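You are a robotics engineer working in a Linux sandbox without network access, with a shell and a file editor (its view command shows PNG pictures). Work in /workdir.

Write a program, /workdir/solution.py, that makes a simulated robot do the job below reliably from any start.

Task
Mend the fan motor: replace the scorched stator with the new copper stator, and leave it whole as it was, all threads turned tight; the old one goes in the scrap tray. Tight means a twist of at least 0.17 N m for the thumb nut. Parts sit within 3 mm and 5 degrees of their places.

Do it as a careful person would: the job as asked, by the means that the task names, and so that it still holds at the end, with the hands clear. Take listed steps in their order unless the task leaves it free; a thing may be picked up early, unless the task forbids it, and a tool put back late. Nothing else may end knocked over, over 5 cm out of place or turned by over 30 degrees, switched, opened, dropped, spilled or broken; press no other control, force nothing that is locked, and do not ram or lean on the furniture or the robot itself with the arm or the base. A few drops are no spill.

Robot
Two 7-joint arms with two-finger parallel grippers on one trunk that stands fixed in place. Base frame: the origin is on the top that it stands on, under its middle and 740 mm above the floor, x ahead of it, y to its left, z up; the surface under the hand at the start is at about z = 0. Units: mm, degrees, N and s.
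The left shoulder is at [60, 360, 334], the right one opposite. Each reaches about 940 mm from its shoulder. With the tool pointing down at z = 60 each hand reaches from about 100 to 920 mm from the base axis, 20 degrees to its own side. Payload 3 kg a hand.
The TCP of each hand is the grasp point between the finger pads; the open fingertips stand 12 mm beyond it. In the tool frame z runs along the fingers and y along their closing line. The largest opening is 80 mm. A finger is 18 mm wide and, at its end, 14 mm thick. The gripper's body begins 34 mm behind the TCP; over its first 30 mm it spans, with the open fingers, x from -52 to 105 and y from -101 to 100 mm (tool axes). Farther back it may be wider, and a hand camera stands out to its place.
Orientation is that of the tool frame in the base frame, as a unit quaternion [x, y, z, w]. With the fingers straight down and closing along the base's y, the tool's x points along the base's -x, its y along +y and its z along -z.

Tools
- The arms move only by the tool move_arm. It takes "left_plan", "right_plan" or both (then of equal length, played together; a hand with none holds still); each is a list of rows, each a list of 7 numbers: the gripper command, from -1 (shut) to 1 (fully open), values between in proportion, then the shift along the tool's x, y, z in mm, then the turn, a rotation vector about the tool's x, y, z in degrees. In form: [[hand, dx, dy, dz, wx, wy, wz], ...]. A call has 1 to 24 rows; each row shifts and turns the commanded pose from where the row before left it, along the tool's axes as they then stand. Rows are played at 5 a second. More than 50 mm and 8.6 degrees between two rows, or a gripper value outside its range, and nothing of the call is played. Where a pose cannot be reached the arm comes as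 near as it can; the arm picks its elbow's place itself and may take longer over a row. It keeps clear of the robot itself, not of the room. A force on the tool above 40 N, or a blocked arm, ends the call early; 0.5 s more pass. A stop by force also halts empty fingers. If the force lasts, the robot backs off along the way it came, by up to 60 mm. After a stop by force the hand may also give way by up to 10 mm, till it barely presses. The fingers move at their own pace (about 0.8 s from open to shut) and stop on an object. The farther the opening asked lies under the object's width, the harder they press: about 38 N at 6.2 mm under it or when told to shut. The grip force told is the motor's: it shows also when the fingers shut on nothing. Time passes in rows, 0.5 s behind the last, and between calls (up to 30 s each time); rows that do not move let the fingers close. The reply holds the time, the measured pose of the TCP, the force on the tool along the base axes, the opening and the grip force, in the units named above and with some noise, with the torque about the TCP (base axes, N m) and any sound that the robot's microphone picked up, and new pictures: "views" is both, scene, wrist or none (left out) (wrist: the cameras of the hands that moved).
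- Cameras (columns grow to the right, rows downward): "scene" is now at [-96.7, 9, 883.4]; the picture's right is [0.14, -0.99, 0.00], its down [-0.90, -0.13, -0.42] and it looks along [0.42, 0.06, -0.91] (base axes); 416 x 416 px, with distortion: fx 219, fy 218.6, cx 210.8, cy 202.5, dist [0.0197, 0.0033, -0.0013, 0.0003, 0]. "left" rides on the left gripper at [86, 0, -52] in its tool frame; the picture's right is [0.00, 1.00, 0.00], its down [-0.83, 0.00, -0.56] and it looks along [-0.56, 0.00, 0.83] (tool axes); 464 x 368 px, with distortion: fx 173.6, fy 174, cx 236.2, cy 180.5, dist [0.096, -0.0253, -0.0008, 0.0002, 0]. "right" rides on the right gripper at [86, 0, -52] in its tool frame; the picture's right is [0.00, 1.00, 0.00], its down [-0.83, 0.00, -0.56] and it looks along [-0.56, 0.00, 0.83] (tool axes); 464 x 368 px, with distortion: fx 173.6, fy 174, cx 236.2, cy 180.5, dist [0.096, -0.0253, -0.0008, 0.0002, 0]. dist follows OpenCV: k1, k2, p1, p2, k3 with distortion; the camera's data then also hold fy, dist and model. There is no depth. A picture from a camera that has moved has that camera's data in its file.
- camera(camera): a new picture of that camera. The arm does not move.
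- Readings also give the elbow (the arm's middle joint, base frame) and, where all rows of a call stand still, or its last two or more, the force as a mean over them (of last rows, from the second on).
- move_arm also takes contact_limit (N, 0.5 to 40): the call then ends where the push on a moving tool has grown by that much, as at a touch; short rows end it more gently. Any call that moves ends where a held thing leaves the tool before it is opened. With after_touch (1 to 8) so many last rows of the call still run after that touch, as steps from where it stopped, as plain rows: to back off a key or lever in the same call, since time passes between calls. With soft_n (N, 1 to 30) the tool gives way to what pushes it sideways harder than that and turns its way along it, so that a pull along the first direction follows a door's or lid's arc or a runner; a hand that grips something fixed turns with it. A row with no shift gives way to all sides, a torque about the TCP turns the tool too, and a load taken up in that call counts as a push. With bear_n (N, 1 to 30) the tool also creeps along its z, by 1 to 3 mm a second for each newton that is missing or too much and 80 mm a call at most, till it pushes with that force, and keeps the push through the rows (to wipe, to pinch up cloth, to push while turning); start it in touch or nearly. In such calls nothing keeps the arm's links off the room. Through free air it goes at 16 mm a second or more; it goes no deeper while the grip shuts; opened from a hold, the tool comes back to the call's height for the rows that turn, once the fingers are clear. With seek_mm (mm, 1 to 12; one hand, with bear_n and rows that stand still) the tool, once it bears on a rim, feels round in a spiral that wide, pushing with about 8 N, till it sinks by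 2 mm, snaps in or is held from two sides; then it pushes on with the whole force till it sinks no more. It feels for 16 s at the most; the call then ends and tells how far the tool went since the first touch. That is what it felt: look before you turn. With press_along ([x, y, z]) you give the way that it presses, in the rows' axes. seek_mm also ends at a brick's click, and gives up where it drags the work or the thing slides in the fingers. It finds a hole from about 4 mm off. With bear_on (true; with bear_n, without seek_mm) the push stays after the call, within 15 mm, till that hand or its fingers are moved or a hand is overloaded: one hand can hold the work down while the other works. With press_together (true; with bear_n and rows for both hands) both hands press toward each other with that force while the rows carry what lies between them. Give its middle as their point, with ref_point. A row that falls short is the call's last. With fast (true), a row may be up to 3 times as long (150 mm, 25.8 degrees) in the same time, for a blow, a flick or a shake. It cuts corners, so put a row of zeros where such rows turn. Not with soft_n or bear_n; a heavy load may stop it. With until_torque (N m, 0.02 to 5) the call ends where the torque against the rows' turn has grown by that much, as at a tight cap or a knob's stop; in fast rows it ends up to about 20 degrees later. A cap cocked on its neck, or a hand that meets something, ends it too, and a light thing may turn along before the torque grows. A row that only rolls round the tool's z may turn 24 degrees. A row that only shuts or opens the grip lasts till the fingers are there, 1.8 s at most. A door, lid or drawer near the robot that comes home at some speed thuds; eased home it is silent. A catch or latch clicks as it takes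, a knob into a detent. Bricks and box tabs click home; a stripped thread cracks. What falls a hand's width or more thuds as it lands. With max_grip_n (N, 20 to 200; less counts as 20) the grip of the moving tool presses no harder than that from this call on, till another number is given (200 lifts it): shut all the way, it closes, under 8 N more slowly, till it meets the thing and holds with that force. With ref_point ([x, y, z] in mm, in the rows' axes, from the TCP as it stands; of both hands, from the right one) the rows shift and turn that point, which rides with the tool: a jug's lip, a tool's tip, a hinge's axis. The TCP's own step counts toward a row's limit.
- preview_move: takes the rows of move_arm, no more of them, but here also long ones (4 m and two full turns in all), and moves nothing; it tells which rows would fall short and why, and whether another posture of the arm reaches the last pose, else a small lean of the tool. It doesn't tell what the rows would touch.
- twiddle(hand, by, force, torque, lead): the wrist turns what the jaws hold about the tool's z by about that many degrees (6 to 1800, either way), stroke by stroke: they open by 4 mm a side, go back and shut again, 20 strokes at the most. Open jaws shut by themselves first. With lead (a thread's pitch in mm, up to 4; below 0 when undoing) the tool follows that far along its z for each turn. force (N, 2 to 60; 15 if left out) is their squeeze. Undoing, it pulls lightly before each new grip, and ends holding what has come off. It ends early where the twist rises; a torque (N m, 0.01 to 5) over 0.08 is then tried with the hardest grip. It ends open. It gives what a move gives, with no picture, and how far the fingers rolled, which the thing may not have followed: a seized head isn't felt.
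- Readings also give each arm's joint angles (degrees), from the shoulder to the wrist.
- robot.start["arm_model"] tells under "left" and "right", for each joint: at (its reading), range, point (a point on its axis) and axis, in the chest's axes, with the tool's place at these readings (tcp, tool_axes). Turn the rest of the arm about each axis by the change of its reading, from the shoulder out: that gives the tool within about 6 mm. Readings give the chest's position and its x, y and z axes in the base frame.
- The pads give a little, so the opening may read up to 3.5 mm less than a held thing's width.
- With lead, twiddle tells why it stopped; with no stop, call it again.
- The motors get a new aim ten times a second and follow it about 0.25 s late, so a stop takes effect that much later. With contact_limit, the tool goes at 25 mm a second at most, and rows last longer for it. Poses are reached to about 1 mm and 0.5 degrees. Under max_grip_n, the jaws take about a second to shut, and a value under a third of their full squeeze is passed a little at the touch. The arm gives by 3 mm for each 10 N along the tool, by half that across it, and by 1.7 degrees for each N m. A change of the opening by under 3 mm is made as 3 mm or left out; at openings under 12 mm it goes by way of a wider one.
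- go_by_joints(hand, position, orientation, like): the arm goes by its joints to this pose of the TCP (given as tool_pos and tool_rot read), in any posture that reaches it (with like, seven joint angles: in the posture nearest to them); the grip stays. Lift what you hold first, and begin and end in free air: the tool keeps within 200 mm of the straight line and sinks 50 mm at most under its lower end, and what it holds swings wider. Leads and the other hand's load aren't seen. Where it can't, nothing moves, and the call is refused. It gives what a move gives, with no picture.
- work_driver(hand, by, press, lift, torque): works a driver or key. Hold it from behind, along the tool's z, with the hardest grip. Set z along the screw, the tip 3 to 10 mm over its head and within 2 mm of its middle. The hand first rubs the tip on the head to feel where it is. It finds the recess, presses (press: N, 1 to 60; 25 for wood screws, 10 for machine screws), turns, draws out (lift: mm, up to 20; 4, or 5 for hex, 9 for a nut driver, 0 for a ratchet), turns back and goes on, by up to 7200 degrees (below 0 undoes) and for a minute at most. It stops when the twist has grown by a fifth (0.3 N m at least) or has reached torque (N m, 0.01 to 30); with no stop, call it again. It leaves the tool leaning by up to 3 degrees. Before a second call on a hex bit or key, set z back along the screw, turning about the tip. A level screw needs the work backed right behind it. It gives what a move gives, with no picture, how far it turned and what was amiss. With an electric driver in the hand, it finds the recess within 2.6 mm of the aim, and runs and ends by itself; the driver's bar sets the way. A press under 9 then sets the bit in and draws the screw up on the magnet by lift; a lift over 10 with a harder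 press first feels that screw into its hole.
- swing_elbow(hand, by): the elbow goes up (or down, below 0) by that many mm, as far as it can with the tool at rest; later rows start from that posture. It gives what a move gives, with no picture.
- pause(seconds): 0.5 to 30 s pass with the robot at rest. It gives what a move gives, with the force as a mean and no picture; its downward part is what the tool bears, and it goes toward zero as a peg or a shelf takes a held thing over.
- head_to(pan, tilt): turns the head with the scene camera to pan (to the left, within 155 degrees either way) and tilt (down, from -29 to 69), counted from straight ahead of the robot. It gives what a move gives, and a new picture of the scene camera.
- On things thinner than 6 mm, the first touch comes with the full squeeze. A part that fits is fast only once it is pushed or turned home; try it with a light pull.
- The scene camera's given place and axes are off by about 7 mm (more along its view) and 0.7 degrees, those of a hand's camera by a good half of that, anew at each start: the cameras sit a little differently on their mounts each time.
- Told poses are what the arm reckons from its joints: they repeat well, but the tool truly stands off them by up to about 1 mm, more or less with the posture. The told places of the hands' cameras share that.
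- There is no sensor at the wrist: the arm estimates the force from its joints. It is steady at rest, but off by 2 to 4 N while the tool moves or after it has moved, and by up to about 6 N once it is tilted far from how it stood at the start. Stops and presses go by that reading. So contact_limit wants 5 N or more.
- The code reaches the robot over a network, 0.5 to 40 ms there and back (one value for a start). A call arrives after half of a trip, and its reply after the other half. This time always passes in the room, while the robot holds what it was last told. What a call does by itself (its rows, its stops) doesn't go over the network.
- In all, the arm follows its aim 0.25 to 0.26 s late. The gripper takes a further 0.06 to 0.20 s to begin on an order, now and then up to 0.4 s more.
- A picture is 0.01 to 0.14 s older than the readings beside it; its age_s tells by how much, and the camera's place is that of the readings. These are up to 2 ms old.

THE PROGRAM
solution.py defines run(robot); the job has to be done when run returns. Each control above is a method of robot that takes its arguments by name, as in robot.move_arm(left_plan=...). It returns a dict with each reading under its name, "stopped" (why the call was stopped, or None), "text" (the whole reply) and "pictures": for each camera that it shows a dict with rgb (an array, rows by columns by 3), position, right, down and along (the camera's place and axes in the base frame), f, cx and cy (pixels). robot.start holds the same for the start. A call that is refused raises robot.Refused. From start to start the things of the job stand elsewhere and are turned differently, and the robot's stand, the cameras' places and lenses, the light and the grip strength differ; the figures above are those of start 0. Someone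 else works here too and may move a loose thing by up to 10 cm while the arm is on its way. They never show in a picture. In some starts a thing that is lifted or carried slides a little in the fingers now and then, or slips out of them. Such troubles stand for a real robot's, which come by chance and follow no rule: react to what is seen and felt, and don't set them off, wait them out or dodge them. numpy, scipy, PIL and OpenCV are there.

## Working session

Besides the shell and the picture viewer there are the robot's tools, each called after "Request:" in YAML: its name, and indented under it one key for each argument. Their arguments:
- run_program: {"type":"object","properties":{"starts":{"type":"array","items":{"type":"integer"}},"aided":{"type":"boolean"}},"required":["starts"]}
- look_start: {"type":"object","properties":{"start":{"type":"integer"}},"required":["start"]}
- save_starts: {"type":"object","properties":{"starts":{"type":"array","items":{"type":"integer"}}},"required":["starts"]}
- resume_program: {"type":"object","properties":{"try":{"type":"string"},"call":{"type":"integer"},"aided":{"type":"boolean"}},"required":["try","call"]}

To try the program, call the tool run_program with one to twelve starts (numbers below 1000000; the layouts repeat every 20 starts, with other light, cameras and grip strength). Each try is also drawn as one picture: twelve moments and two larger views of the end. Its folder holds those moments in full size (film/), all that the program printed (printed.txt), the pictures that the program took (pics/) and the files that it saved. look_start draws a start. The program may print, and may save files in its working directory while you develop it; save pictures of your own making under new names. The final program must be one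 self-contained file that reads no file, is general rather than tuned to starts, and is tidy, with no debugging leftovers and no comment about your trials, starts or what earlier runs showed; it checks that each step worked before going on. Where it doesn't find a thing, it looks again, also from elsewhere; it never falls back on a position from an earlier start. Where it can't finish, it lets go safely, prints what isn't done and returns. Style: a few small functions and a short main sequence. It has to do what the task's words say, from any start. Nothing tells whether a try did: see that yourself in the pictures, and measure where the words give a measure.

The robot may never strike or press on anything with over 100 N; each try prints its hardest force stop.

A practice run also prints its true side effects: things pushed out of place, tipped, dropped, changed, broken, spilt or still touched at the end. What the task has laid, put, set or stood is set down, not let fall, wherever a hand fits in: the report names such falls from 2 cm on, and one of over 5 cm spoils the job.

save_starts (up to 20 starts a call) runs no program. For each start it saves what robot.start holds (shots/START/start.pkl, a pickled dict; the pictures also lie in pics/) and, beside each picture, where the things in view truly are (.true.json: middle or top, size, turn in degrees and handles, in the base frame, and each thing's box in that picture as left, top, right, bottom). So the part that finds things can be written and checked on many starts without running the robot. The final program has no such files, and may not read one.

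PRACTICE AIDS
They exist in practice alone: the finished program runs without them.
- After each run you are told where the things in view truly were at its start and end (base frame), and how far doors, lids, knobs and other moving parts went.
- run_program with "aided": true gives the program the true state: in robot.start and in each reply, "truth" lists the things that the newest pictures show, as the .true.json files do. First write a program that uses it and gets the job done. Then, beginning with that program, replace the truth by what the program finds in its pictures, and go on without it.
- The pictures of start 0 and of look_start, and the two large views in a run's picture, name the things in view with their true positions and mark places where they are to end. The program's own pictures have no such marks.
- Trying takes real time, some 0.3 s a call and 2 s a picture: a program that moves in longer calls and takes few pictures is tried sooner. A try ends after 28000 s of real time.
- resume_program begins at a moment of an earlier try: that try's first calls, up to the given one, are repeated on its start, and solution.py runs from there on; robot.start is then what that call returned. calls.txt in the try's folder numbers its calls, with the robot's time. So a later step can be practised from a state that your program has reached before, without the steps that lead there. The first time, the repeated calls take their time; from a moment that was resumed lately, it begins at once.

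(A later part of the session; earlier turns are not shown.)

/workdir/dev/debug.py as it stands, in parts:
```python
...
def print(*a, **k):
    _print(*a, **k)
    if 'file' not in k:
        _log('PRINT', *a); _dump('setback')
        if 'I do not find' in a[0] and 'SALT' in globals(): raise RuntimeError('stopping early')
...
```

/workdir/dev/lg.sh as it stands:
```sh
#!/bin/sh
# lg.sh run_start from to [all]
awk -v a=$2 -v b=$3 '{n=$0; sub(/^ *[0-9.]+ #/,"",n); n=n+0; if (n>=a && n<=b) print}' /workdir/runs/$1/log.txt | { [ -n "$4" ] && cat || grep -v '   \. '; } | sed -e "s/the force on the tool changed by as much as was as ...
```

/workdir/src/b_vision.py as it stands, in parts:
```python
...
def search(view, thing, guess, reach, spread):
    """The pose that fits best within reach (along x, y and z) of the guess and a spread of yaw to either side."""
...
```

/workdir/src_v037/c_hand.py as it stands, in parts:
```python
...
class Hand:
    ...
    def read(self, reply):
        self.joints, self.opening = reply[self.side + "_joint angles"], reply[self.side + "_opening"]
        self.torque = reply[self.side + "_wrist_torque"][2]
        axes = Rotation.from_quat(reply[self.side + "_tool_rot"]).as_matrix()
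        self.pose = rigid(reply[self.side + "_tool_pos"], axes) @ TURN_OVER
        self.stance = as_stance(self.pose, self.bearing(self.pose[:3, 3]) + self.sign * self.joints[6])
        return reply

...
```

Request:
run_program:
  starts: [39,59,79,99,52,57,38,34]
  aided: true

```text
start 39: the program ran to its end; ended at 1225 s after 695 calls; force stops 1, the hardest at 40 N; side effects: none; picture: runs/039_start39/film.png
truly, at the start (base frame, mm): motor base middle [47.0, 167.0, 52.0], turned -19.0 degrees; copper stator middle [144.0, 1.0, 20.0], turned -136.0 degrees; bearing bracket middle [47.0, 167.0, 82.0], turned -19.0 degrees; thumb nut middle [2.0, 183.0, 101.0], turned -19.0 degrees; thumb nut middle [92.0, 152.0, 101.0], turned -19.0 degrees; scorched stator middle [47.0, 167.0, 47.0], turned -19.0 degrees; scrap top [240.0, -120.0, 4.0], turned -90.0 degrees; fan motor leaflet middle [502.0, 158.0, 133.0], turned -88.0 degrees; rotor block middle [310.0, 320.0, 10.0], turned -90.0 degrees
truly, at the end (base frame, mm): motor base middle [65.0, 159.0, 52.0], turned -25.0 degrees; copper stator middle [65.0, 160.0, 47.0], turned -115.0 degrees; rotor middle [65.0, 160.0, 71.0], turned -25.0 degrees; bearing bracket middle [65.0, 160.0, 82.0], turned -26.0 degrees; thumb nut middle [21.0, 180.0, 101.0], turned 118.0 degrees; thumb nut middle [108.0, 139.0, 101.0], turned 175.0 degrees; scorched stator middle [242.0, -119.0, 24.0], turned 0.0 degrees; scrap top [240.0, -120.0, 4.0], turned -90.0 degrees
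Trying again: the new stator is not where it was.
Trying again: the right hand fell short of [117.  80.  81. 118.  -0.   0.].
Trying again: the bracket slipped out of the fingers.

start 59: the program ran to its end; ended at 1426 s after 773 calls; force stops 0; side effects: none; picture: runs/039_start59/film.png
truly, at the start (base frame, mm): motor base middle [47.0, 167.0, 52.0], turned -19.0 degrees; copper stator middle [144.0, 1.0, 20.0], turned -136.0 degrees; bearing bracket middle [47.0, 167.0, 82.0], turned -19.0 degrees; thumb nut middle [2.0, 183.0, 101.0], turned -19.0 degrees; thumb nut middle [92.0, 152.0, 101.0], turned -19.0 degrees; scorched stator middle [47.0, 167.0, 47.0], turned -19.0 degrees; scrap top [240.0, -120.0, 4.0], turned -90.0 degrees; fan motor leaflet middle [502.0, 158.0, 133.0], turned -88.0 degrees; rotor block middle [310.0, 320.0, 10.0], turned -90.0 degrees
truly, at the end (base frame, mm): motor base middle [67.0, 156.0, 52.0], turned -22.0 degrees; copper stator middle [67.0, 156.0, 47.0], turned -113.0 degrees; rotor middle [67.0, 156.0, 71.0], turned 38.0 degrees; bearing bracket middle [67.0, 157.0, 82.0], turned -22.0 degrees; thumb nut middle [23.0, 174.0, 101.0], turned 95.0 degrees; thumb nut middle [112.0, 138.0, 101.0], turned -118.0 degrees; scorched stator middle [243.0, -119.0, 24.0], turned 0.0 degrees; scrap top [240.0, -120.0, 4.0], turned -90.0 degrees
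Trying again: the right hand was stopped: stopped in row 11 (left hand): the arm was blocked (arm near the other arm); the commanded pose is now the measured one.
Trying again: the right hand fell short of [263. 121. 108.  41.   0.  -0.].
Trying again: the thumb nut slipped out of the fingers.
Trying again: the thumb nut slipped out of the fingers.

start 79: the program ran to its end; ended at 928 s after 591 calls; force stops 0; side effects: none; picture: runs/039_start79/film.png
truly, at the start (base frame, mm): motor base middle [47.0, 167.0, 52.0], turned -19.0 degrees; copper stator middle [144.0, 1.0, 20.0], turned -136.0 degrees; bearing bracket middle [47.0, 167.0, 82.0], turned -19.0 degrees; thumb nut middle [2.0, 183.0, 101.0], turned -19.0 degrees; thumb nut middle [92.0, 152.0, 101.0], turned -19.0 degrees; scorched stator middle [47.0, 167.0, 47.0], turned -19.0 degrees; scrap top [240.0, -120.0, 4.0], turned -90.0 degrees; fan motor leaflet middle [502.0, 158.0, 133.0], turned -88.0 degrees; rotor block middle [310.0, 320.0, 10.0], turned -90.0 degrees
truly, at the end (base frame, mm): motor base middle [64.0, 154.0, 52.0], turned -21.0 degrees; copper stator middle [64.0, 154.0, 47.0], turned -111.0 degrees; rotor middle [64.0, 154.0, 71.0], turned -21.0 degrees; bearing bracket middle [63.0, 154.0, 82.0], turned -21.0 degrees; thumb nut middle [20.0, 171.0, 101.0], turned -112.0 degrees; thumb nut middle [109.0, 137.0, 101.0], turned 21.0 degrees; scorched stator middle [240.0, -122.0, 24.0], turned 0.0 degrees; scrap top [240.0, -120.0, 4.0], turned -90.0 degrees

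start 99: the program ran to its end; ended at 1223 s after 672 calls; force stops 0; side effects: none; picture: runs/039_start99/film.png
truly, at the start (base frame, mm): motor base middle [47.0, 167.0, 52.0], turned -19.0 degrees; copper stator middle [144.0, 1.0, 20.0], turned -136.0 degrees; bearing bracket middle [47.0, 167.0, 82.0], turned -19.0 degrees; thumb nut middle [2.0, 183.0, 101.0], turned -19.0 degrees; thumb nut middle [92.0, 152.0, 101.0], turned -19.0 degrees; scorched stator middle [47.0, 167.0, 47.0], turned -19.0 degrees; scrap top [240.0, -120.0, 4.0], turned -90.0 degrees; fan motor leaflet middle [502.0, 158.0, 133.0], turned -88.0 degrees; rotor block middle [310.0, 320.0, 10.0], turned -90.0 degrees
truly, at the end (base frame, mm): motor base middle [69.0, 162.0, 52.0], turned -26.0 degrees; copper stator middle [70.0, 162.0, 47.0], turned -117.0 degrees; rotor middle [69.0, 162.0, 71.0], turned -27.0 degrees; bearing bracket middle [70.0, 162.0, 82.0], turned -27.0 degrees; thumb nut middle [26.0, 183.0, 101.0], turned 50.0 degrees; thumb nut middle [112.0, 140.0, 101.0], turned -4.0 degrees; scorched stator middle [241.0, -121.0, 24.0], turned 0.0 degrees; scrap top [240.0, -120.0, 4.0], turned -90.0 degrees
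Trying again: the bracket slipped out of the fingers.
Trying again: the scorched stator slipped out of the fingers.
Trying again: the bracket is not where it was.
Trying again: the right hand fell short of [ 63. 165. 106. 221.   0.  -0.].
Trying again: the right hand fell short of [ 69. 162. 150. 221.   1.   0.].

start 52: the program ran to its end; ended at 831 s after 517 calls; force stops 0; side effects: none; picture: runs/039_start52/film.png
truly, at the start (base frame, mm): motor base middle [357.0, 27.0, 52.0], turned -81.0 degrees; copper stator middle [137.0, 230.0, 20.0], turned -144.0 degrees; rotor middle [357.0, 27.0, 71.0], turned -81.0 degrees; bearing bracket middle [357.0, 27.0, 82.0], turned -81.0 degrees; thumb nut middle [350.0, 75.0, 101.0], turned -81.0 degrees; thumb nut middle [364.0, -20.0, 101.0], turned -81.0 degrees; scorched stator middle [357.0, 27.0, 47.0], turned -81.0 degrees; scrap top [290.0, -170.0, 4.0], turned -90.0 degrees; fan motor leaflet middle [614.0, 145.0, 133.0], turned -92.0 degrees; scrap tray middle [290.0, -170.0, 11.0], turned -90.0 degrees; primary coil middle [340.0, -405.0, 14.0], turned -90.0 degrees; rotor block middle [360.0, 270.0, 10.0], turned -90.0 degrees; primary coil middle [250.0, -405.0, 14.0], turned -90.0 degrees; fibre spacer middle [342.0, -498.0, 20.0], turned -90.0 degrees; iron yoke middle [430.0, -540.0, 12.0], turned -90.0 degrees
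truly, at the end (base frame, mm): motor base middle [356.0, 26.0, 52.0], turned -82.0 degrees; copper stator middle [356.0, 26.0, 47.0], turned -172.0 degrees; rotor middle [356.0, 26.0, 71.0], turned -83.0 degrees; bearing bracket middle [356.0, 25.0, 82.0], turned -83.0 degrees; thumb nut middle [350.0, 74.0, 101.0], turned 124.0 degrees; thumb nut middle [363.0, -21.0, 101.0], turned -111.0 degrees; scorched stator middle [290.0, -170.0, 24.0], turned -30.0 degrees; scrap top [290.0, -170.0, 4.0], turned -90.0 degrees

start 57: the program ran to its end; ended at 822 s after 440 calls; force stops 0; side effects: none; picture: runs/039_start57/film.png
truly, at the start (base frame, mm): motor base middle [317.0, 25.0, 52.0], turned -149.0 degrees; copper stator middle [161.0, -117.0, 20.0], turned -32.0 degrees; bearing bracket middle [317.0, 25.0, 82.0], turned -149.0 degrees; thumb nut middle [358.0, 50.0, 101.0], turned -149.0 degrees; thumb nut middle [276.0, 0.0, 101.0], turned -149.0 degrees; scorched stator middle [317.0, 25.0, 47.0], turned -149.0 degrees; scrap top [290.0, -170.0, 4.0], turned -90.0 degrees; fan motor leaflet middle [588.0, 162.0, 133.0], turned -97.0 degrees; rotor block middle [360.0, 270.0, 10.0], turned -90.0 degrees; primary coil middle [340.0, -405.0, 14.0], turned -90.0 degrees; scrap tray middle [290.0, -170.0, 11.0], turned -90.0 degrees; fibre spacer middle [342.0, -498.0, 20.0], turned -90.0 degrees; primary coil middle [250.0, -405.0, 14.0], turned -90.0 degrees; iron yoke middle [430.0, -540.0, 12.0], turned -90.0 degrees
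truly, at the end (base frame, mm): motor base middle [318.0, 25.0, 52.0], turned -148.0 degrees; copper stator middle [318.0, 24.0, 47.0], turned 32.0 degrees; rotor middle [317.0, 25.0, 71.0], turned -149.0 degrees; bearing bracket middle [85.0, 89.0, 25.0], turned -134.0 degrees; thumb nut middle [296.0, 175.0, 7.0], turned 38.0 degrees; thumb nut middle [402.0, -124.0, 7.0], turned 166.0 degrees; scorched stator middle [292.0, -171.0, 24.0], turned -15.0 degrees; scrap top [290.0, -170.0, 4.0], turned -90.0 degrees
Trying again: the bracket is not where it was.
Trying again: the right hand fell short of [ 85.  89.  86. 226.   0.  -0.].
Trying again: the right hand fell short of [ 85.  89.  86. 226.   0.  -0.].
Trying again: the right hand fell short of [ 85.  89.  86. 226.   0.  -0.].
Giving up: the right hand fell short of [ 85.  89.  86. 226.   0.  -0.]. Not done: fit the bracket; screw a thumb nut on tight; screw a thumb nut on tight; put the motor back in its place.

start 38: the program ran to its end; ended at 821 s after 518 calls; force stops 0; side effects: none; picture: runs/039_start38/film.png
truly, at the start (base frame, mm): motor base middle [229.0, 136.0, 52.0], turned -65.0 degrees; copper stator middle [417.0, 77.0, 20.0], turned -39.0 degrees; bearing bracket middle [229.0, 136.0, 82.0], turned -65.0 degrees; thumb nut middle [209.0, 179.0, 101.0], turned -65.0 degrees; thumb nut middle [249.0, 92.0, 101.0], turned -65.0 degrees; scorched stator middle [229.0, 136.0, 47.0], turned -65.0 degrees; scrap top [290.0, -70.0, 4.0], turned -90.0 degrees; fan motor leaflet middle [603.0, 250.0, 133.0], turned -95.0 degrees; rotor block middle [360.0, 370.0, 10.0], turned -90.0 degrees; scrap tray middle [290.0, -70.0, 11.0], turned -90.0 degrees
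truly, at the end (base frame, mm): motor base middle [227.0, 135.0, 52.0], turned -63.0 degrees; copper stator middle [227.0, 135.0, 47.0], turned -64.0 degrees; rotor middle [227.0, 135.0, 71.0], turned -63.0 degrees; bearing bracket middle [227.0, 135.0, 82.0], turned -63.0 degrees; thumb nut middle [205.0, 178.0, 101.0], turned 18.0 degrees; thumb nut middle [248.0, 92.0, 101.0], turned 86.0 degrees; scorched stator middle [290.0, -70.0, 24.0], turned -74.0 degrees; scrap top [290.0, -70.0, 4.0], turned -90.0 degrees

start 34: the program ran to its end; ended at 912 s after 574 calls; force stops 0; side effects: none; picture: runs/039_start34/film.png
truly, at the start (base frame, mm): motor base middle [154.0, 110.0, 52.0], turned -64.0 degrees; copper stator middle [295.0, -182.0, 20.0], turned 55.0 degrees; bearing bracket middle [154.0, 110.0, 82.0], turned -64.0 degrees; thumb nut middle [134.0, 153.0, 101.0], turned -64.0 degrees; thumb nut middle [175.0, 67.0, 101.0], turned -64.0 degrees; scorched stator middle [154.0, 110.0, 47.0], turned -64.0 degrees; scrap top [149.0, -122.0, 4.0], turned -115.0 degrees; fan motor leaflet middle [554.0, 96.0, 133.0], turned -89.0 degrees; rotor block middle [360.0, 170.0, 10.0], turned -90.0 degrees
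truly, at the end (base frame, mm): motor base middle [154.0, 110.0, 52.0], turned -64.0 degrees; copper stator middle [154.0, 110.0, 47.0], turned 26.0 degrees; rotor middle [154.0, 109.0, 71.0], turned -64.0 degrees; bearing bracket middle [155.0, 110.0, 82.0], turned -65.0 degrees; thumb nut middle [133.0, 153.0, 101.0], turned 20.0 degrees; thumb nut middle [175.0, 67.0, 101.0], turned -174.0 degrees; scorched stator middle [149.0, -122.0, 24.0], turned -100.0 degrees; scrap top [149.0, -122.0, 4.0], turned -115.0 degrees
```

```bash
cd /workdir; grep -n 'PRINT' runs/039_start{57,39,59,99}/log.txt | sed 's/  */ /g' | cut -c1-140; W=260 dev/lg.sh 039_start57 386 412 all
```

```text
runs/039_start57/log.txt:423: 591.5 #355 PRINT Trying again: the bracket is not where it was.
runs/039_start57/log.txt:465: 704.0 #392 PRINT Trying again: the right hand fell short of [ 85. 89. 86. 226. 0. -0.].
runs/039_start57/log.txt:482: 741.3 #409 PRINT Trying again: the right hand fell short of [ 85. 89. 86. 226. 0. -0.].
runs/039_start57/log.txt:496: 775.4 #422 PRINT Trying again: the right hand fell short of [ 85. 89. 86. 226. 0. -0.].
runs/039_start57/log.txt:510: 809.3 #435 PRINT Giving up: the right hand fell short of [ 85. 89. 86. 226. 0. -0.]. Not done: fit the bracket
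runs/039_start39/log.txt:359: 512.3 #312 PRINT Trying again: the new stator is not where it was.
runs/039_start39/log.txt:406: 634.0 #354 PRINT Trying again: the right hand fell short of [117. 80. 81. 118. -0. 0.].
runs/039_start39/log.txt:488: 735.8 #421 PRINT Trying again: the bracket slipped out of the fingers.
runs/039_start59/log.txt:23: 33.1 #15 PRINT Trying again: the right hand was stopped: stopped in row 11 (left hand): the arm was blocked (ar
runs/039_start59/log.txt:91: 168.7 #71 PRINT Trying again: the right hand fell short of [263. 121. 108. 41. 0. -0.].
runs/039_start59/log.txt:215: 332.1 #192 PRINT Trying again: the thumb nut slipped out of the fingers.
runs/039_start59/log.txt:303: 556.1 #268 PRINT Trying again: the thumb nut slipped out of the fingers.
runs/039_start99/log.txt:266: 407.7 #234 PRINT Trying again: the bracket slipped out of the fingers.
runs/039_start99/log.txt:366: 579.3 #314 PRINT Trying again: the scorched stator slipped out of the fingers.
runs/039_start99/log.txt:482: 751.3 #405 PRINT Trying again: the bracket is not where it was.
runs/039_start99/log.txt:778:1209.3 #666 PRINT Trying again: the right hand fell short of [ 63. 165. 106. 221. 0. -0.].
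runs/039_start99/log.txt:781:1211.7 #668 PRINT Trying again: the right hand fell short of [ 69. 162. 150. 221. 1. 0.].
 674.0 #386 r move 1 pic [76.6 99.0 190.2 -120.0 -0.2 0.0] o 80.0 F [2.0 0.2 0.4] Tz 0.01 q [161 -5 -74 144 -9 38 -145] 
 674.0 #386 locate bracket 8 25 None [84.9 88.7 0.2 45.9 -0.0 0.0] fit 0.79 err [-0.1 -0.3 -0.5] yaw -0.1 tilt 0
 674.0 #386 FOUND bracket None [164.0 -177.0 24.0] tilt 0 fit 0.79 err [-0.1 -0.3 -0.5] yaw -0.1 tilt 0
 674.0 #387 preview row 3 4 (row 3: the arm would meet the robot's body; short by 93.0 mm and 0.0 degrees; another posture of the arm reaches the last pose)
 701.0 #388 r move 1 [76.6 99.1 190.2 -120.0 -0.2 0.1] o 62.0 F [1.8 0.1 0.5] Tz 0.0 q [161 -5 -74 144 -9 38 -145] 
 702.4 #389 r move 4 [77.1 98.7 220.3 -120.0 0.2 -0.0] o 62.0 F [1.0 1.2 1.8] Tz -0.08 q [149 -11 -61 143 -14 43 -141] 
 703.1 #391 r move 1 [77.0 98.8 220.2 -120.0 0.0 0.0] o 62.0 F [0.3 1.4 2.1] Tz -0.07 q [149 -11 -61 143 -14 43 -141] 
 704.0 #392 r move 9 [76.7 98.3 196.5 -121.1 0.1 -0.1] o 62.0 F [-1.6 -0.3 0.6] Tz -0.01 q [149 -5 -61 144 -7 38 -145] ["right hand out of reach approached as far as the arm can: row 2 (row 2: the arm would meet the robot's body; short by 23.0 mm and 1.0 degre
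 704.0 #392 PRINT Trying again: the right hand fell short of [ 85. 89. 86. 226. 0. -0.].
 705.1 #393 r move 3 [76.7 97.9 220.1 -121.1 0.1 -0.1] o 62.0 F [1.5 -0.8 2.0] Tz -0.08 q [144 -10 -56 143 -12 42 -141] 
 705.9 #395 r move 1 [76.8 97.9 220.0 -121.1 0.1 -0.1] o 62.0 F [0.6 -0.6 1.2] Tz -0.08 q [144 -10 -56 143 -12 42 -142] 
 711.4 #396 r move 24 [269.5 -0.9 310.6 104.8 -0.3 -0.2] o 62.0 F [1.8 0.2 -0.1] Tz 0.05 q [100 -27 -38 144 -19 59 -29] 
 712.7 #397 r move 4 [269.2 -0.8 400.1 104.8 -0.1 -0.2] o 62.0 F [0.1 1.6 0.2] Tz -0.15 q [100 -31 -34 134 -17 73 -29] 
 713.8 #398 r move 3 [269.7 -1.1 400.3 104.8 -0.1 -0.2] o 62.0 F [-0.5 0.4 1.3] Tz -0.13 q [100 -31 -34 134 -17 73 -29] 
 715.7 #399 r go_b 0 {'hand': 'right'} [269.8 -0.5 400.0 104.6 -0.2 -0.0] o 62.0 F [0.9 0.4 0.9] Tz 0.0 q [58 -25 0 134 0 70 -45] 
 716.8 #400 r move 3 [270.6 0.3 399.9 104.6 -0.2 -0.0] o 62.0 F [-0.1 0.1 0.4] Tz -0.04 q [58 -25 0 134 0 70 -45] 
 719.9 #401 r go_b 0 {'hand': 'right'} [468.2 -469.4 744.1 29.9 0.0 0.0] o 62.0 F [0.7 -0.6 0.7] Tz -0.06 q [50 0 -65 52 0 127 -44] 
 723.0 #402 r go_b 0 {'hand': 'right'} [270.0 0.2 399.1 104.5 0.2 0.0] o 62.0 F [0.1 -1.3 1.9] Tz -0.04 q [58 -25 1 134 0 70 -45] 
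 723.0 #403 preview row 3 4 (row 3: the arm would meet the robot's body; short by 87.0 mm and 0.0 degrees; another posture of the arm reaches the last pose)
 728.9 #404 r move 24 [115.1 74.1 150.9 -154.1 0.1 -0.2] o 62.0 F [0.5 0.6 2.6] Tz -0.02 q [68 0 13 149 0 29 -123] 
 731.9 #405 r move 6 [84.3 89.2 86.8 -134.1 0.2 -0.1] o 62.0 F [0.9 0.6 1.4] Tz 0.04 q [32 20 48 144 -37 25 -112] 
 733.3 #406 r move 4 [84.3 88.9 151.0 -134.2 0.3 -0.1] o 62.0 F [0.5 -0.1 0.8] Tz -0.12 q [14 7 70 147 -13 30 -129] 
 735.2 #407 r move 5 [84.7 88.7 220.4 -134.2 0.0 -0.1] o 62.0 F [0.0 0.3 2.1] Tz -0.07 q [-22 20 108 143 -27 46 -118] 
 739.2 #408 r go_b 0 {'hand': 'right'} [84.5 89.0 220.1 -133.8 0.2 0.1] o 62.0 F [1.5 1.9 0.8] Tz 0.01 q [82 -7 4 145 0 41 -139] 
 741.3 #409 r move 7 [84.4 88.8 184.7 -133.8 0.2 0.1] o 62.0 F [0.7 1.1 2.1] Tz -0.08 q [133 -3 -46 146 -4 36 -135] ["right hand out of reach approached as far as the arm can: row 2 (row 2: the arm would meet the robot's body; short by 12.0 mm and 0.0 degrees)
 741.3 #409 PRINT Trying again: the right hand fell short of [ 85. 89. 86. 226. 0. -0.].
 742.6 #410 r move 4 [85.3 88.6 220.4 -133.9 -0.3 0.0] o 62.0 F [0.1 0.1 0.9] Tz 0.03 q [134 -10 -48 144 -11 42 -131] 
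 744.8 #411 r go_b 0 {'hand': 'right'} [84.4 88.6 220.1 -133.8 0.3 -0.0] o 62.0 F [1.0 0.9 1.8] Tz -0.04 q [84 -7 2 145 0 41 -139] 
 750.2 #412 r move 24 [269.9 0.1 355.6 104.6 0.2 0.1] o 62.0 F [0.5 0.3 1.3] Tz -0.17 q [60 -23 0 139 0 64 -44] 
```

```bash
cd /workdir; W=290 dev/lg.sh 039_start39 344 368 all | grep -v locate; echo; W=290 dev/lg.sh 039_start99 655 672 all
```

```text
 600.4 #344 r move 5 [72.6 57.7 220.1 -142.0 0.0 0.0] o 77.7 F [0.1 -1.4 0.3] Tz 0.13 q [141 -20 -55 149 -24 44 -111] 
 601.1 #346 r move 1 [72.4 57.6 219.8 -142.0 -0.0 0.1] o 77.7 F [0.4 -1.3 0.9] Tz 0.12 q [142 -20 -55 149 -24 44 -112] 
 602.9 #347 r move 5 [73.3 57.6 150.2 -141.7 0.1 0.1] o 77.7 F [-0.9 -2.2 -0.7] Tz 0.17 q [158 -5 -71 152 -11 29 -121] 
 603.6 #348 r move 1 pic [73.2 57.7 150.2 -141.7 0.1 0.1] o 77.7 F [-1.1 -2.3 -0.8] Tz 0.17 q [158 -5 -71 152 -11 29 -121] 
 603.6 #348 FOUND new stator None [-118.0 -91.0 18.0] tilt 0 fit 0.65 err [ 0.2 1. -1.2] yaw -0.2 tilt 0
 603.6 #349 preview row 1 2 3 4 (row 1: the arm would meet the robot's body; short by 2.0 mm and 4.0 degrees; another posture of the arm reaches the last pose)
 628.9 #350 r move 1 [73.2 57.7 150.2 -141.7 0.1 0.1] o 77.7 F [-0.9 -2.3 -0.9] Tz 0.17 q [158 -5 -71 152 -11 29 -121] 
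 630.4 #351 r move 5 [73.1 57.8 219.7 -141.6 0.3 -0.0] o 77.7 F [-1.2 -1.1 0.0] Tz -0.02 q [140 -19 -54 149 -23 44 -112] 
 631.1 #353 r move 1 [73.1 57.7 219.4 -141.7 0.1 0.1] o 77.7 F [-1.2 -1.2 -0.1] Tz 0.0 q [141 -19 -54 149 -23 44 -112] 
 634.0 #354 r move 21 [92.9 67.8 149.7 172.7 -0.1 0.1] o 77.7 F [-1.6 -1.2 -0.7] Tz 0.09 q [159 -1 -73 150 -2 29 -85] ["right hand out of reach approached as far as the arm can: row 10 (row 10: the arm would meet the robot's body; short by 2.0 mm and 5.0 degrees)"]
 634.0 #354 PRINT Trying again: the right hand fell short of [117. 80. 81. 118. -0. 0.].
 635.5 #355 r move 5 [93.1 67.8 220.5 172.7 -0.1 -0.1] o 77.7 F [0.0 -1.7 -0.3] Tz -0.05 q [143 -19 -59 147 -24 44 -69] 
 638.0 #356 r go_b 0 {'hand': 'right'} [93.0 67.6 220.2 172.8 0.2 -0.2] o 77.7 F [-0.6 -2.2 0.5] Tz 0.06 q [84 -10 1 148 0 41 -87] 
 643.0 #357 r move 22 [270.4 0.2 399.6 104.5 0.2 0.4] o 77.7 F [0.0 -2.1 -0.9] Tz -0.11 q [64 -25 -4 134 -1 71 -43] 
 646.1 #358 r go_b 0 {'hand': 'right'} [467.2 -469.2 744.2 29.8 -0.1 0.1] o 77.7 F [0.0 -0.6 -0.8] Tz -0.12 q [54 0 -69 52 0 127 -44] 
 649.3 #359 r go_b 0 {'hand': 'right'} [270.1 -0.1 399.7 105.0 0.2 0.0] o 77.7 F [-0.2 -1.6 -0.1] Tz 0.06 q [58 -25 1 134 0 71 -45] 
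 654.7 #361 r move 24 [116.2 81.1 127.5 117.3 0.1 -0.1] o 77.7 F [0.2 -2.4 -0.2] Tz 0.07 q [67 5 15 148 -3 26 -32] 
 655.6 #362 r move 2 [116.4 81.5 81.6 117.3 -0.1 -0.1] o 77.7 F [0.2 -2.3 0.1] Tz -0.02 q [70 13 10 147 -7 19 -29] 
 656.3 #363 r move 1 pic [116.6 81.0 81.5 117.3 -0.1 -0.1] o 77.7 F [-0.9 -2.4 -0.1] Tz -0.01 q [70 13 10 147 -7 19 -29] 
 656.3 #363 spot new stator True [0.75] [ 112.3 88.9 -0.8 -152.4] err [ 0.3 0.9 -0.8] yaw -0.4 tilt 0
 657.1 #364 r move 1 [117.1 80.3 61.5 117.8 -0.1 -0.1] o 77.7 F [-1.9 -1.4 1.2] Tz 0.08 q [71 16 9 147 -9 16 -28] 
 659.4 #365 r move 9 cl [116.8 81.0 25.9 117.8 -0.1 -0.1] o 77.7 F [-1.3 -1.4 1.6] Tz 0.07 q [73 23 6 145 -12 11 -25] 
 660.1 #366 r move 1 pic [116.9 81.1 26.2 117.8 -0.1 -0.1] o 77.7 F [-1.3 -1.4 1.5] Tz 0.06 q [73 23 6 145 -12 11 -25] 
 660.1 #366 spot new stator True [0.83] [ 112.1 88.8 -0.7 -152.2] err [ 0.1 0.8 -0.7] yaw -0.2 tilt 0
 660.9 #367 r move 1 [116.4 80.5 26.4 117.8 -0.1 -0.1] o 77.7 F [-1.0 -2.3 -0.6] Tz 0.0 q [73 23 6 145 -12 11 -25] 
 662.5 #368 r move 1 grip [116.3 80.5 26.4 117.8 -0.1 -0.1] o 55.9 F [-1.2 -4.1 1.9] Tz 0.01 q [73 23 6 145 -12 11 -25] 

1188.3 #656 r move 1 [301.8 103.1 149.8 -145.6 -0.1 0.1] o 41.8 F [1.1 -1.7 -0.8] Tz 0.11 q [59 12 2 132 -1 34 -151] 
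1189.9 #657 r move 5 [259.2 123.6 156.1 -145.6 -0.0 0.1] o 41.8 F [0.2 -0.8 -0.5] Tz 0.04 q [62 11 5 132 -1 35 -145] 
1190.6 #658 r move 1 pic [259.3 123.5 156.0 -145.6 -0.1 0.1] o 41.8 F [0.1 -0.8 -0.3] Tz 0.03 q [62 11 5 132 -1 35 -145] 
1190.6 #658 spot motor True [0.57] [259.6 123.5 -0.5 -25. ] err [ 0.6 0.5 -0.5] yaw 0.0 tilt 0
1191.6 #659 r move 1 [259.3 123.7 142.6 -145.0 -0.1 0.1] o 41.8 F [0.2 -0.9 0.0] Tz 0.13 q [62 13 5 132 -2 34 -145] 
1193.9 #660 r move 9 cl [259.7 123.6 107.4 -145.0 -0.1 0.1] o 41.8 F [-1.1 0.4 0.5] Tz 0.01 q [64 18 2 132 -1 29 -146] 
1194.6 #661 r move 1 pic [259.7 123.7 107.6 -145.0 -0.1 0.1] o 41.8 F [-1.0 0.5 0.5] Tz 0.01 q [64 17 2 132 -1 29 -146] 
1194.6 #661 spot motor True [0.57] [260.2 124.4 0.4 -25. ] err [1.2 1.4 0.4] yaw -0.0 tilt 0
1195.6 #662 r move 1 [260.2 123.9 108.5 -145.0 -0.1 0.1] o 41.8 F [-1.1 -0.1 -0.5] Tz 0.01 q [64 17 2 132 -1 29 -146] 
1196.7 #663 r move 1 grip [259.8 124.2 108.2 -144.8 0.4 -0.1] o 24.5 F [-2.8 1.2 -0.3] Tz 0.08 q [64 17 2 133 -2 28 -146] 
1202.0 #664 r move 24 [178.2 139.6 109.8 -142.4 0.2 0.1] o 23.8 F [6.8 -0.9 -8.0] Tz 0.17 q [69 16 6 134 -4 28 -137] 
1207.4 #665 r move 24 [85.6 159.0 110.0 -139.4 0.5 0.1] o 23.8 F [9.1 -4.2 -5.4] Tz 0.11 q [78 17 8 133 -6 29 -128] 
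1209.3 #666 r move 7 [68.8 162.2 110.2 -139.0 0.6 0.3] o 23.8 F [14.8 -10.0 9.3] Tz 0.1 q [79 17 9 133 -7 29 -126] 
1209.3 #666 PRINT Trying again: the right hand fell short of [ 63. 165. 106. 221. 0. -0.].
1210.6 #667 r move 1 [68.6 162.6 109.8 -139.0 0.5 0.1] o 35.7 F [0.2 -1.2 0.1] Tz 0.14 q [79 17 9 133 -6 29 -126] 
1211.7 #668 r move 2 [63.2 163.4 147.0 -138.5 0.5 0.1] o 35.7 F [-0.6 0.8 -0.7] Tz 0.09 q [78 12 11 132 -5 34 -127] 
1211.7 #668 PRINT Trying again: the right hand fell short of [ 69. 162. 150. 221. 1. 0.].
1212.6 #669 r move 1 [63.1 163.4 150.1 -138.5 0.5 0.2] o 35.7 F [0.7 0.1 0.2] Tz 0.0 q [78 12 11 132 -5 34 -128] 
1217.9 #670 r move 24 [270.1 0.2 240.9 105.0 -0.3 -0.0] o 35.7 F [-0.9 -0.4 -1.6] Tz 0.02 q [66 -15 -7 149 -2 44 -43] 
1219.8 #671 r move 7 [269.9 -0.2 400.1 105.0 -0.3 0.1] o 35.7 F [0.0 -0.2 -0.9] Tz 0.14 q [65 -25 -5 134 -2 70 -43] 
1222.8 #672 r go_b 0 {'hand': 'right'} [468.3 -468.8 743.6 30.3 -0.3 -0.1] o 35.7 F [-0.3 -0.6 -0.8] Tz 0.03 q [51 -1 -65 53 -1 127 -44] 
1222.8 #672 END cpu 146
```

```bash
cd /workdir; W=290 dev/lg.sh 039_start59 6 16 all; echo; W=290 dev/lg.sh 039_start59 62 76 all; grep -n 'force on the tool' runs/039_start39/log.txt | grep -v 'as much as was asked' | sed 's/  */ /g' | cut -c1-300
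```

```text
 12.2 #6 survey right [('leaflet' [501.0 158.0 -88.0]) ('scrap tray' [259.0 -123.0 -90.0]) ('motor' [60.0 165.0 -19.0]) ('rotor block' [326.0 320.0 -89.0]) ('new stator' [164.0 -2.0 -137.0])]
 12.2 #6 STEP take_off ['thumb nut'] cpu 2
 15.4 #7 r go_b 0 {'hand': 'right'} [270.1 -0.2 400.0 104.5 0.0 -0.3] o 79.9 F [0.4 1.0 -0.9] Tz 0.09 q [58 -25 0 134 0 70 -45] 
 20.9 #8 r move 24 [301.0 186.1 149.7 40.0 0.6 0.2] o 79.9 F [-0.6 1.0 -0.6] Tz -0.01 q [67 22 -1 116 1 41 25] 
 23.6 #9 r move 11 [323.1 320.1 138.8 -6.1 0.1 -0.1] o 79.9 F [-1.8 0.1 -0.1] Tz 0.01 q [74 44 -7 80 6 55 71] 
 24.3 #10 r move 1 pic [323.3 320.0 139.1 -6.1 -0.0 -0.1] o 79.9 F [-1.8 0.1 0.1] Tz 0.01 q [74 44 -7 80 6 54 71] 
 24.3 #10 spot rotor block True [0.39 0.94] [311. 321. -1.6 -90.4] err [ 1. 1.1 -1.6] yaw -0.4 tilt 0
 25.4 #11 r move 1 [323.0 320.0 150.0 -6.1 -0.0 -0.1] o 79.9 F [-0.7 0.8 0.1] Tz -0.22 q [74 43 -7 80 6 55 71] 
 28.2 #12 r move 11 [365.9 289.5 159.4 53.6 0.2 0.1] o 79.9 F [-0.4 -0.9 -0.9] Tz -0.06 q [61 40 3 84 -2 55 12] 
 28.9 #13 r move 1 pic [365.9 289.9 159.9 53.6 0.2 0.1] o 79.9 F [-0.9 -1.2 -0.5] Tz -0.15 q [62 40 3 84 -2 55 12] 
 28.9 #13 spot rotor block True [0.96] [310.1 322.2 -1.8 -90.4] err [ 0.1 2.2 -1.8] yaw -0.4 tilt 0
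 31.8 #14 r move 11 [303.0 372.8 149.1 112.7 0.1 0.3] o 79.9 F [-1.9 1.0 -0.3] Tz 0.12 q [64 54 12 62 -11 64 -36] ['stopped in row 11: the arm was blocked (arm near the other arm)
 33.1 #15 r move 2 {'contact_limit': 30} [315.1 357.5 151.0 101.6 -0.3 -0.0] o 79.9 F [0.1 1.8 0.3] Tz -0.12 q [63 51 10 68 -9 61 -26] 
 33.1 #15 PRINT Trying again: the right hand was stopped: stopped in row 11: the arm was blocked (arm near the other arm)
 38.5 #16 r move 24 [273.4 27.2 150.4 104.2 -0.1 -0.2] o 79.9 F [-0.4 1.5 0.0] Tz -0.1 q [46 1 14 148 0 29 -42] 

 148.3 #62 r move 3 [46.6 167.2 158.3 41.2 0.0 0.3] o 42.2 F [-0.4 1.0 0.2] Tz -0.23 q [78 12 12 132 -4 36 53] 
 149.1 #63 r move 1 pic [46.6 167.1 158.1 41.3 0.1 0.3] o 42.2 F [-0.4 0.9 0.3] Tz -0.24 q [78 12 12 132 -4 36 53] 
 149.1 #63 spot motor True [0.69] [ 46.8 168.4 -0.4 -18.7] err [-0.2 1.4 -0.4] yaw 0.3 tilt 0
 150.0 #64 r move 1 [46.9 168.0 142.5 41.3 0.1 0.1] o 42.2 F [-0.9 1.0 0.3] Tz 0.09 q [78 14 12 131 -5 34 53] 
 152.3 #65 r move 9 cl [46.8 168.7 107.8 41.3 0.2 0.2] o 42.2 F [-0.1 0.9 -0.8] Tz 0.07 q [75 19 15 131 -9 30 56] 
 153.1 #66 r move 1 pic [46.9 168.7 108.1 41.3 0.2 0.2] o 42.2 F [-0.3 0.9 -0.8] Tz 0.06 q [75 19 15 131 -9 30 56] 
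 153.1 #66 spot motor True [0.65] [ 46.8 168.9 -0.5 -18.6] err [-0.2 1.9 -0.5] yaw 0.4 tilt 0
 154.0 #67 r move 1 [46.9 168.7 108.1 41.3 0.2 0.2] o 42.2 F [-0.2 1.0 -0.8] Tz 0.07 q [75 19 15 131 -9 30 56] 
 155.1 #68 r move 1 grip [47.9 167.6 107.8 41.4 0.2 -0.4] o 24.4 F [3.5 -3.7 1.2] Tz 0.08 q [75 19 15 131 -10 30 57] 
 160.5 #69 r move 24 [128.1 148.6 109.5 41.4 0.4 -0.1] o 23.7 F [-7.7 3.4 -10.7] Tz -0.08 q [67 17 14 134 -8 29 46] 
 165.8 #70 r move 24 [219.6 127.8 109.3 41.6 0.6 -0.5] o 23.7 F [-7.4 2.6 -12.3] Tz -0.12 q [59 17 11 134 -7 29 35] 
 168.7 #71 r move 12 [258.0 119.9 109.6 41.6 0.4 -0.3] o 23.7 F [-11.9 -2.5 2.8] Tz -0.14 q [56 17 10 133 -6 30 30] 
 168.7 #71 PRINT Trying again: the right hand fell short of [263. 121. 108. 41. 0. -0.].
 170.1 #72 r move 1 [258.0 119.9 109.6 41.6 0.4 -0.3] o 35.5 F [-1.3 1.2 -0.5] Tz -0.04 q [56 17 10 133 -6 30 30] 
 171.3 #73 r move 3 [261.7 119.2 148.9 41.6 0.2 -0.5] o 35.5 F [-1.0 1.0 -0.6] Tz -0.29 q [55 12 11 133 -5 35 29] 
 176.0 #74 r move 21 [271.1 -0.1 399.0 104.7 0.1 -0.5] o 35.5 F [-0.4 0.0 -0.6] Tz -0.06 q [46 -26 11 134 5 70 -49] 
 179.1 #75 r go_b 0 {'hand': 'right'} [467.9 -469.7 744.3 30.1 -0.2 0.3] o 35.5 F [-1.2 0.1 -0.8] Tz -0.24 q [51 0 -67 51 0 128 -45] 
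 182.2 #76 r go_b 0 {'hand': 'right'} [269.7 -0.4 400.2 105.0 0.0 0.0] o 35.5 F [0.1 0.8 0.3] Tz 0.09 q [58 -25 0 134 0 71 -45] 
 182.2 #76 range [ 1. 236.]
432: 676.0 #377 . r move 16 {'contact_limit': 7.0} [265.6, 113.8, 53.3, 153.8, 0.1, 0.2] o 55.9 F [-0.1, -1.2, -2.2] Tz 0.05 q [56, 25, 9, 132, -9, 22, -80] ['stopped in row 16 (right hand): the force on the tool passed its limit at 40 N (the readings are from after the stop); the commanded pose is 
```

```bash
cd /workdir; W=200 dev/lg.sh 039_start39 374 380 all; grep -c "out of reach" runs/039_start*/log.txt; grep -h "out of reach" runs/03[5-9]_start*/log.txt | grep -o 'short by [0-9.]* mm and [0-9.]* deg' | awk '{print $3,$6}' | sort -n | uniq -c | tr '\n' ';' | tr -s ' '; python3 dev/t64.py 'thumb nut' 9 9 | head -2;  python3 - <<'E'
import re,glob
for f in sorted(glob.glob('/workdir/runs/039_start*/log.txt')):
    L=open(f).read().split('\n'); step=None; out=[]
    for i,l in enumerate(L):
        if ' STEP ' in l: step=l
        if 'lower ' in l and step and 'screw_on' in step and 'bear_n\': 4' in L[i+1]:
            v=re.findall(r'-?\d+\.\d*',l.split('[')[1])
            st=[eval(re.search(r'\} (\[.*?\])',L[i+k]).group(1)) for k in (-1,1,2)]
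            out.append('%s/%.1f/%.1f p%.0f'%(v[2],st[1][2]-st[0][2],st[2][2]-st[1][2],st[0][4]))
    print(f.split('/')[3],out)
E
```

```text
 669.1 #374 r move 1 pic [235.8 129.7 141.7 153.8 0.1 0.2] o 55.9 F [0.0 -1.9 -3.4] Tz 0.09 q [55 13 14 133 -5 34 -79] 
 669.1 #374 spot motor True [0.81] [257.9 118.4 0.3 -26.1] err [-0.1 1.4 0.3] yaw -0.1 tilt 0
 669.9 #375 r move 1 pic [235.7 129.7 141.7 153.8 0.1 0.2] o 55.9 F [0.0 -1.7 -3.4] Tz 0.1 q [55 13 14 133 -5 34 -79] 
 669.9 #375 inhand new stator fit 0.84 seen [ 9.6 -0.6 -27.1 -0.1 -0.5 -0. ] kept [ 9.3 0. -27.1 0. 0. 0. ] err [-0.6 -0.2 -1.4] yaw -0.2 tilt 0
 672.3 #376 r move 9 [266.1 114.1 81.0 153.9 0.1 0.2] o 55.9 F [-0.7 -2.9 -3.3] Tz 0.08 q [55 21 10 133 -8 26 -81] 
 676.0 #377 r move 16 cl [265.6 113.8 53.3 153.8 0.1 0.2] o 55.9 F [-0.1 -1.2 -2.2] Tz 0.05 q [56 25 9 132 -9 22 -80] ['stopped in row 16: the force on the tool passed its limit at 40 N (the readings 
 677.0 #378 r move 2 cl [265.7 113.9 53.3 153.8 0.1 0.2] o 55.9 F [-1.1 -2.4 -3.4] Tz 0.03 q [56 25 9 132 -10 22 -80] ["stopped in row 2: TOUCH
 677.0 #378 lower True [-0.6 -0.4 -1.1 -0.2 0.1 0.2]
 678.0 #379 r move 1 [265.8 114.1 53.4 153.8 0.1 0.2] o 67.9 F [-1.0 -2.7 -0.1] Tz 0.01 q [56 25 9 132 -10 22 -80] 
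 679.1 #380 r move 3 [265.6 113.3 98.3 153.9 0.0 0.0] o 67.9 F [-0.3 -2.2 -0.5] Tz -0.21 q [54 18 11 134 -7 27 -81] 
runs/039_start34/log.txt:0
runs/039_start38/log.txt:0
runs/039_start39/log.txt:2
runs/039_start52/log.txt:0
runs/039_start57/log.txt:5
runs/039_start59/log.txt:2
runs/039_start79/log.txt:0
runs/039_start99/log.txt:1
 2 0.0 3.0; 1 2.0 5.0; 1 3.0 3.0; 2 4.0 0.0; 1 4.0 3.0; 1 5.0 0.0; 1 5.0 7.0; 3 6.0 0.0; 1 6.0 2.0; 1 6.0 4.0; 2 7.0 0.0; 1 7.0 1.0; 1 7.0 2.0; 1 7.0 6.0; 1 8.0 0.0; 1 8.0 1.0; 1 8.0 7.0; 1 9.0 0.0; 1 9.0 1.0; 1 9.0 7.0; 2 10.0 0.0; 4 10.0 1.0; 3 11.0 0.0; 1 11.0 5.0; 1 11.0 6.0; 6 12.0 0.0; 1 12.0 1.0; 3 13.0 0.0; 1 13.0 3.0; 1 14.0 0.0; 1 14.0 1.0; 1 15.0 0.0; 4 16.0 0.0; 7 17.0 0.0; 1 18.0 2.0; 1 20.0 3.0; 6 21.0 0.0; 5 22.0 0.0; 1 22.0 3.0; 1 23.0 1.0; 1 23.0 3.0; 1 31.0 0.0;191
mean [-0.   0.   0.2] sd [0.6 0.7 2. ]
039_start34 ['2.4/-4.3/-0.3 p0', '-1.3/-1.3/-0.6 p-0']
039_start38 ['-0.1/-1.4/-0.5 p-0', '-0.7/0.1/-0.7 p-0']
039_start39 ['1.5/-0.7/-2.6 p-0', '2.5/-3.2/-0.9 p-0']
039_start52 ['-0.4/-0.3/-0.4 p0', '0.1/-2.1/-0.5 p-0']
039_start57 []
039_start59 ['2.3/-2.6/-0.8 p0', '1.2/-2.2/-0.6 p0']
039_start79 ['0.8/-0.5/-0.2 p-0', '0.7/-1.4/-0.6 p0']
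039_start99 ['2.8/-4.4/-0.7 p0', '2.3/-4.1/-0.6 p0']
```

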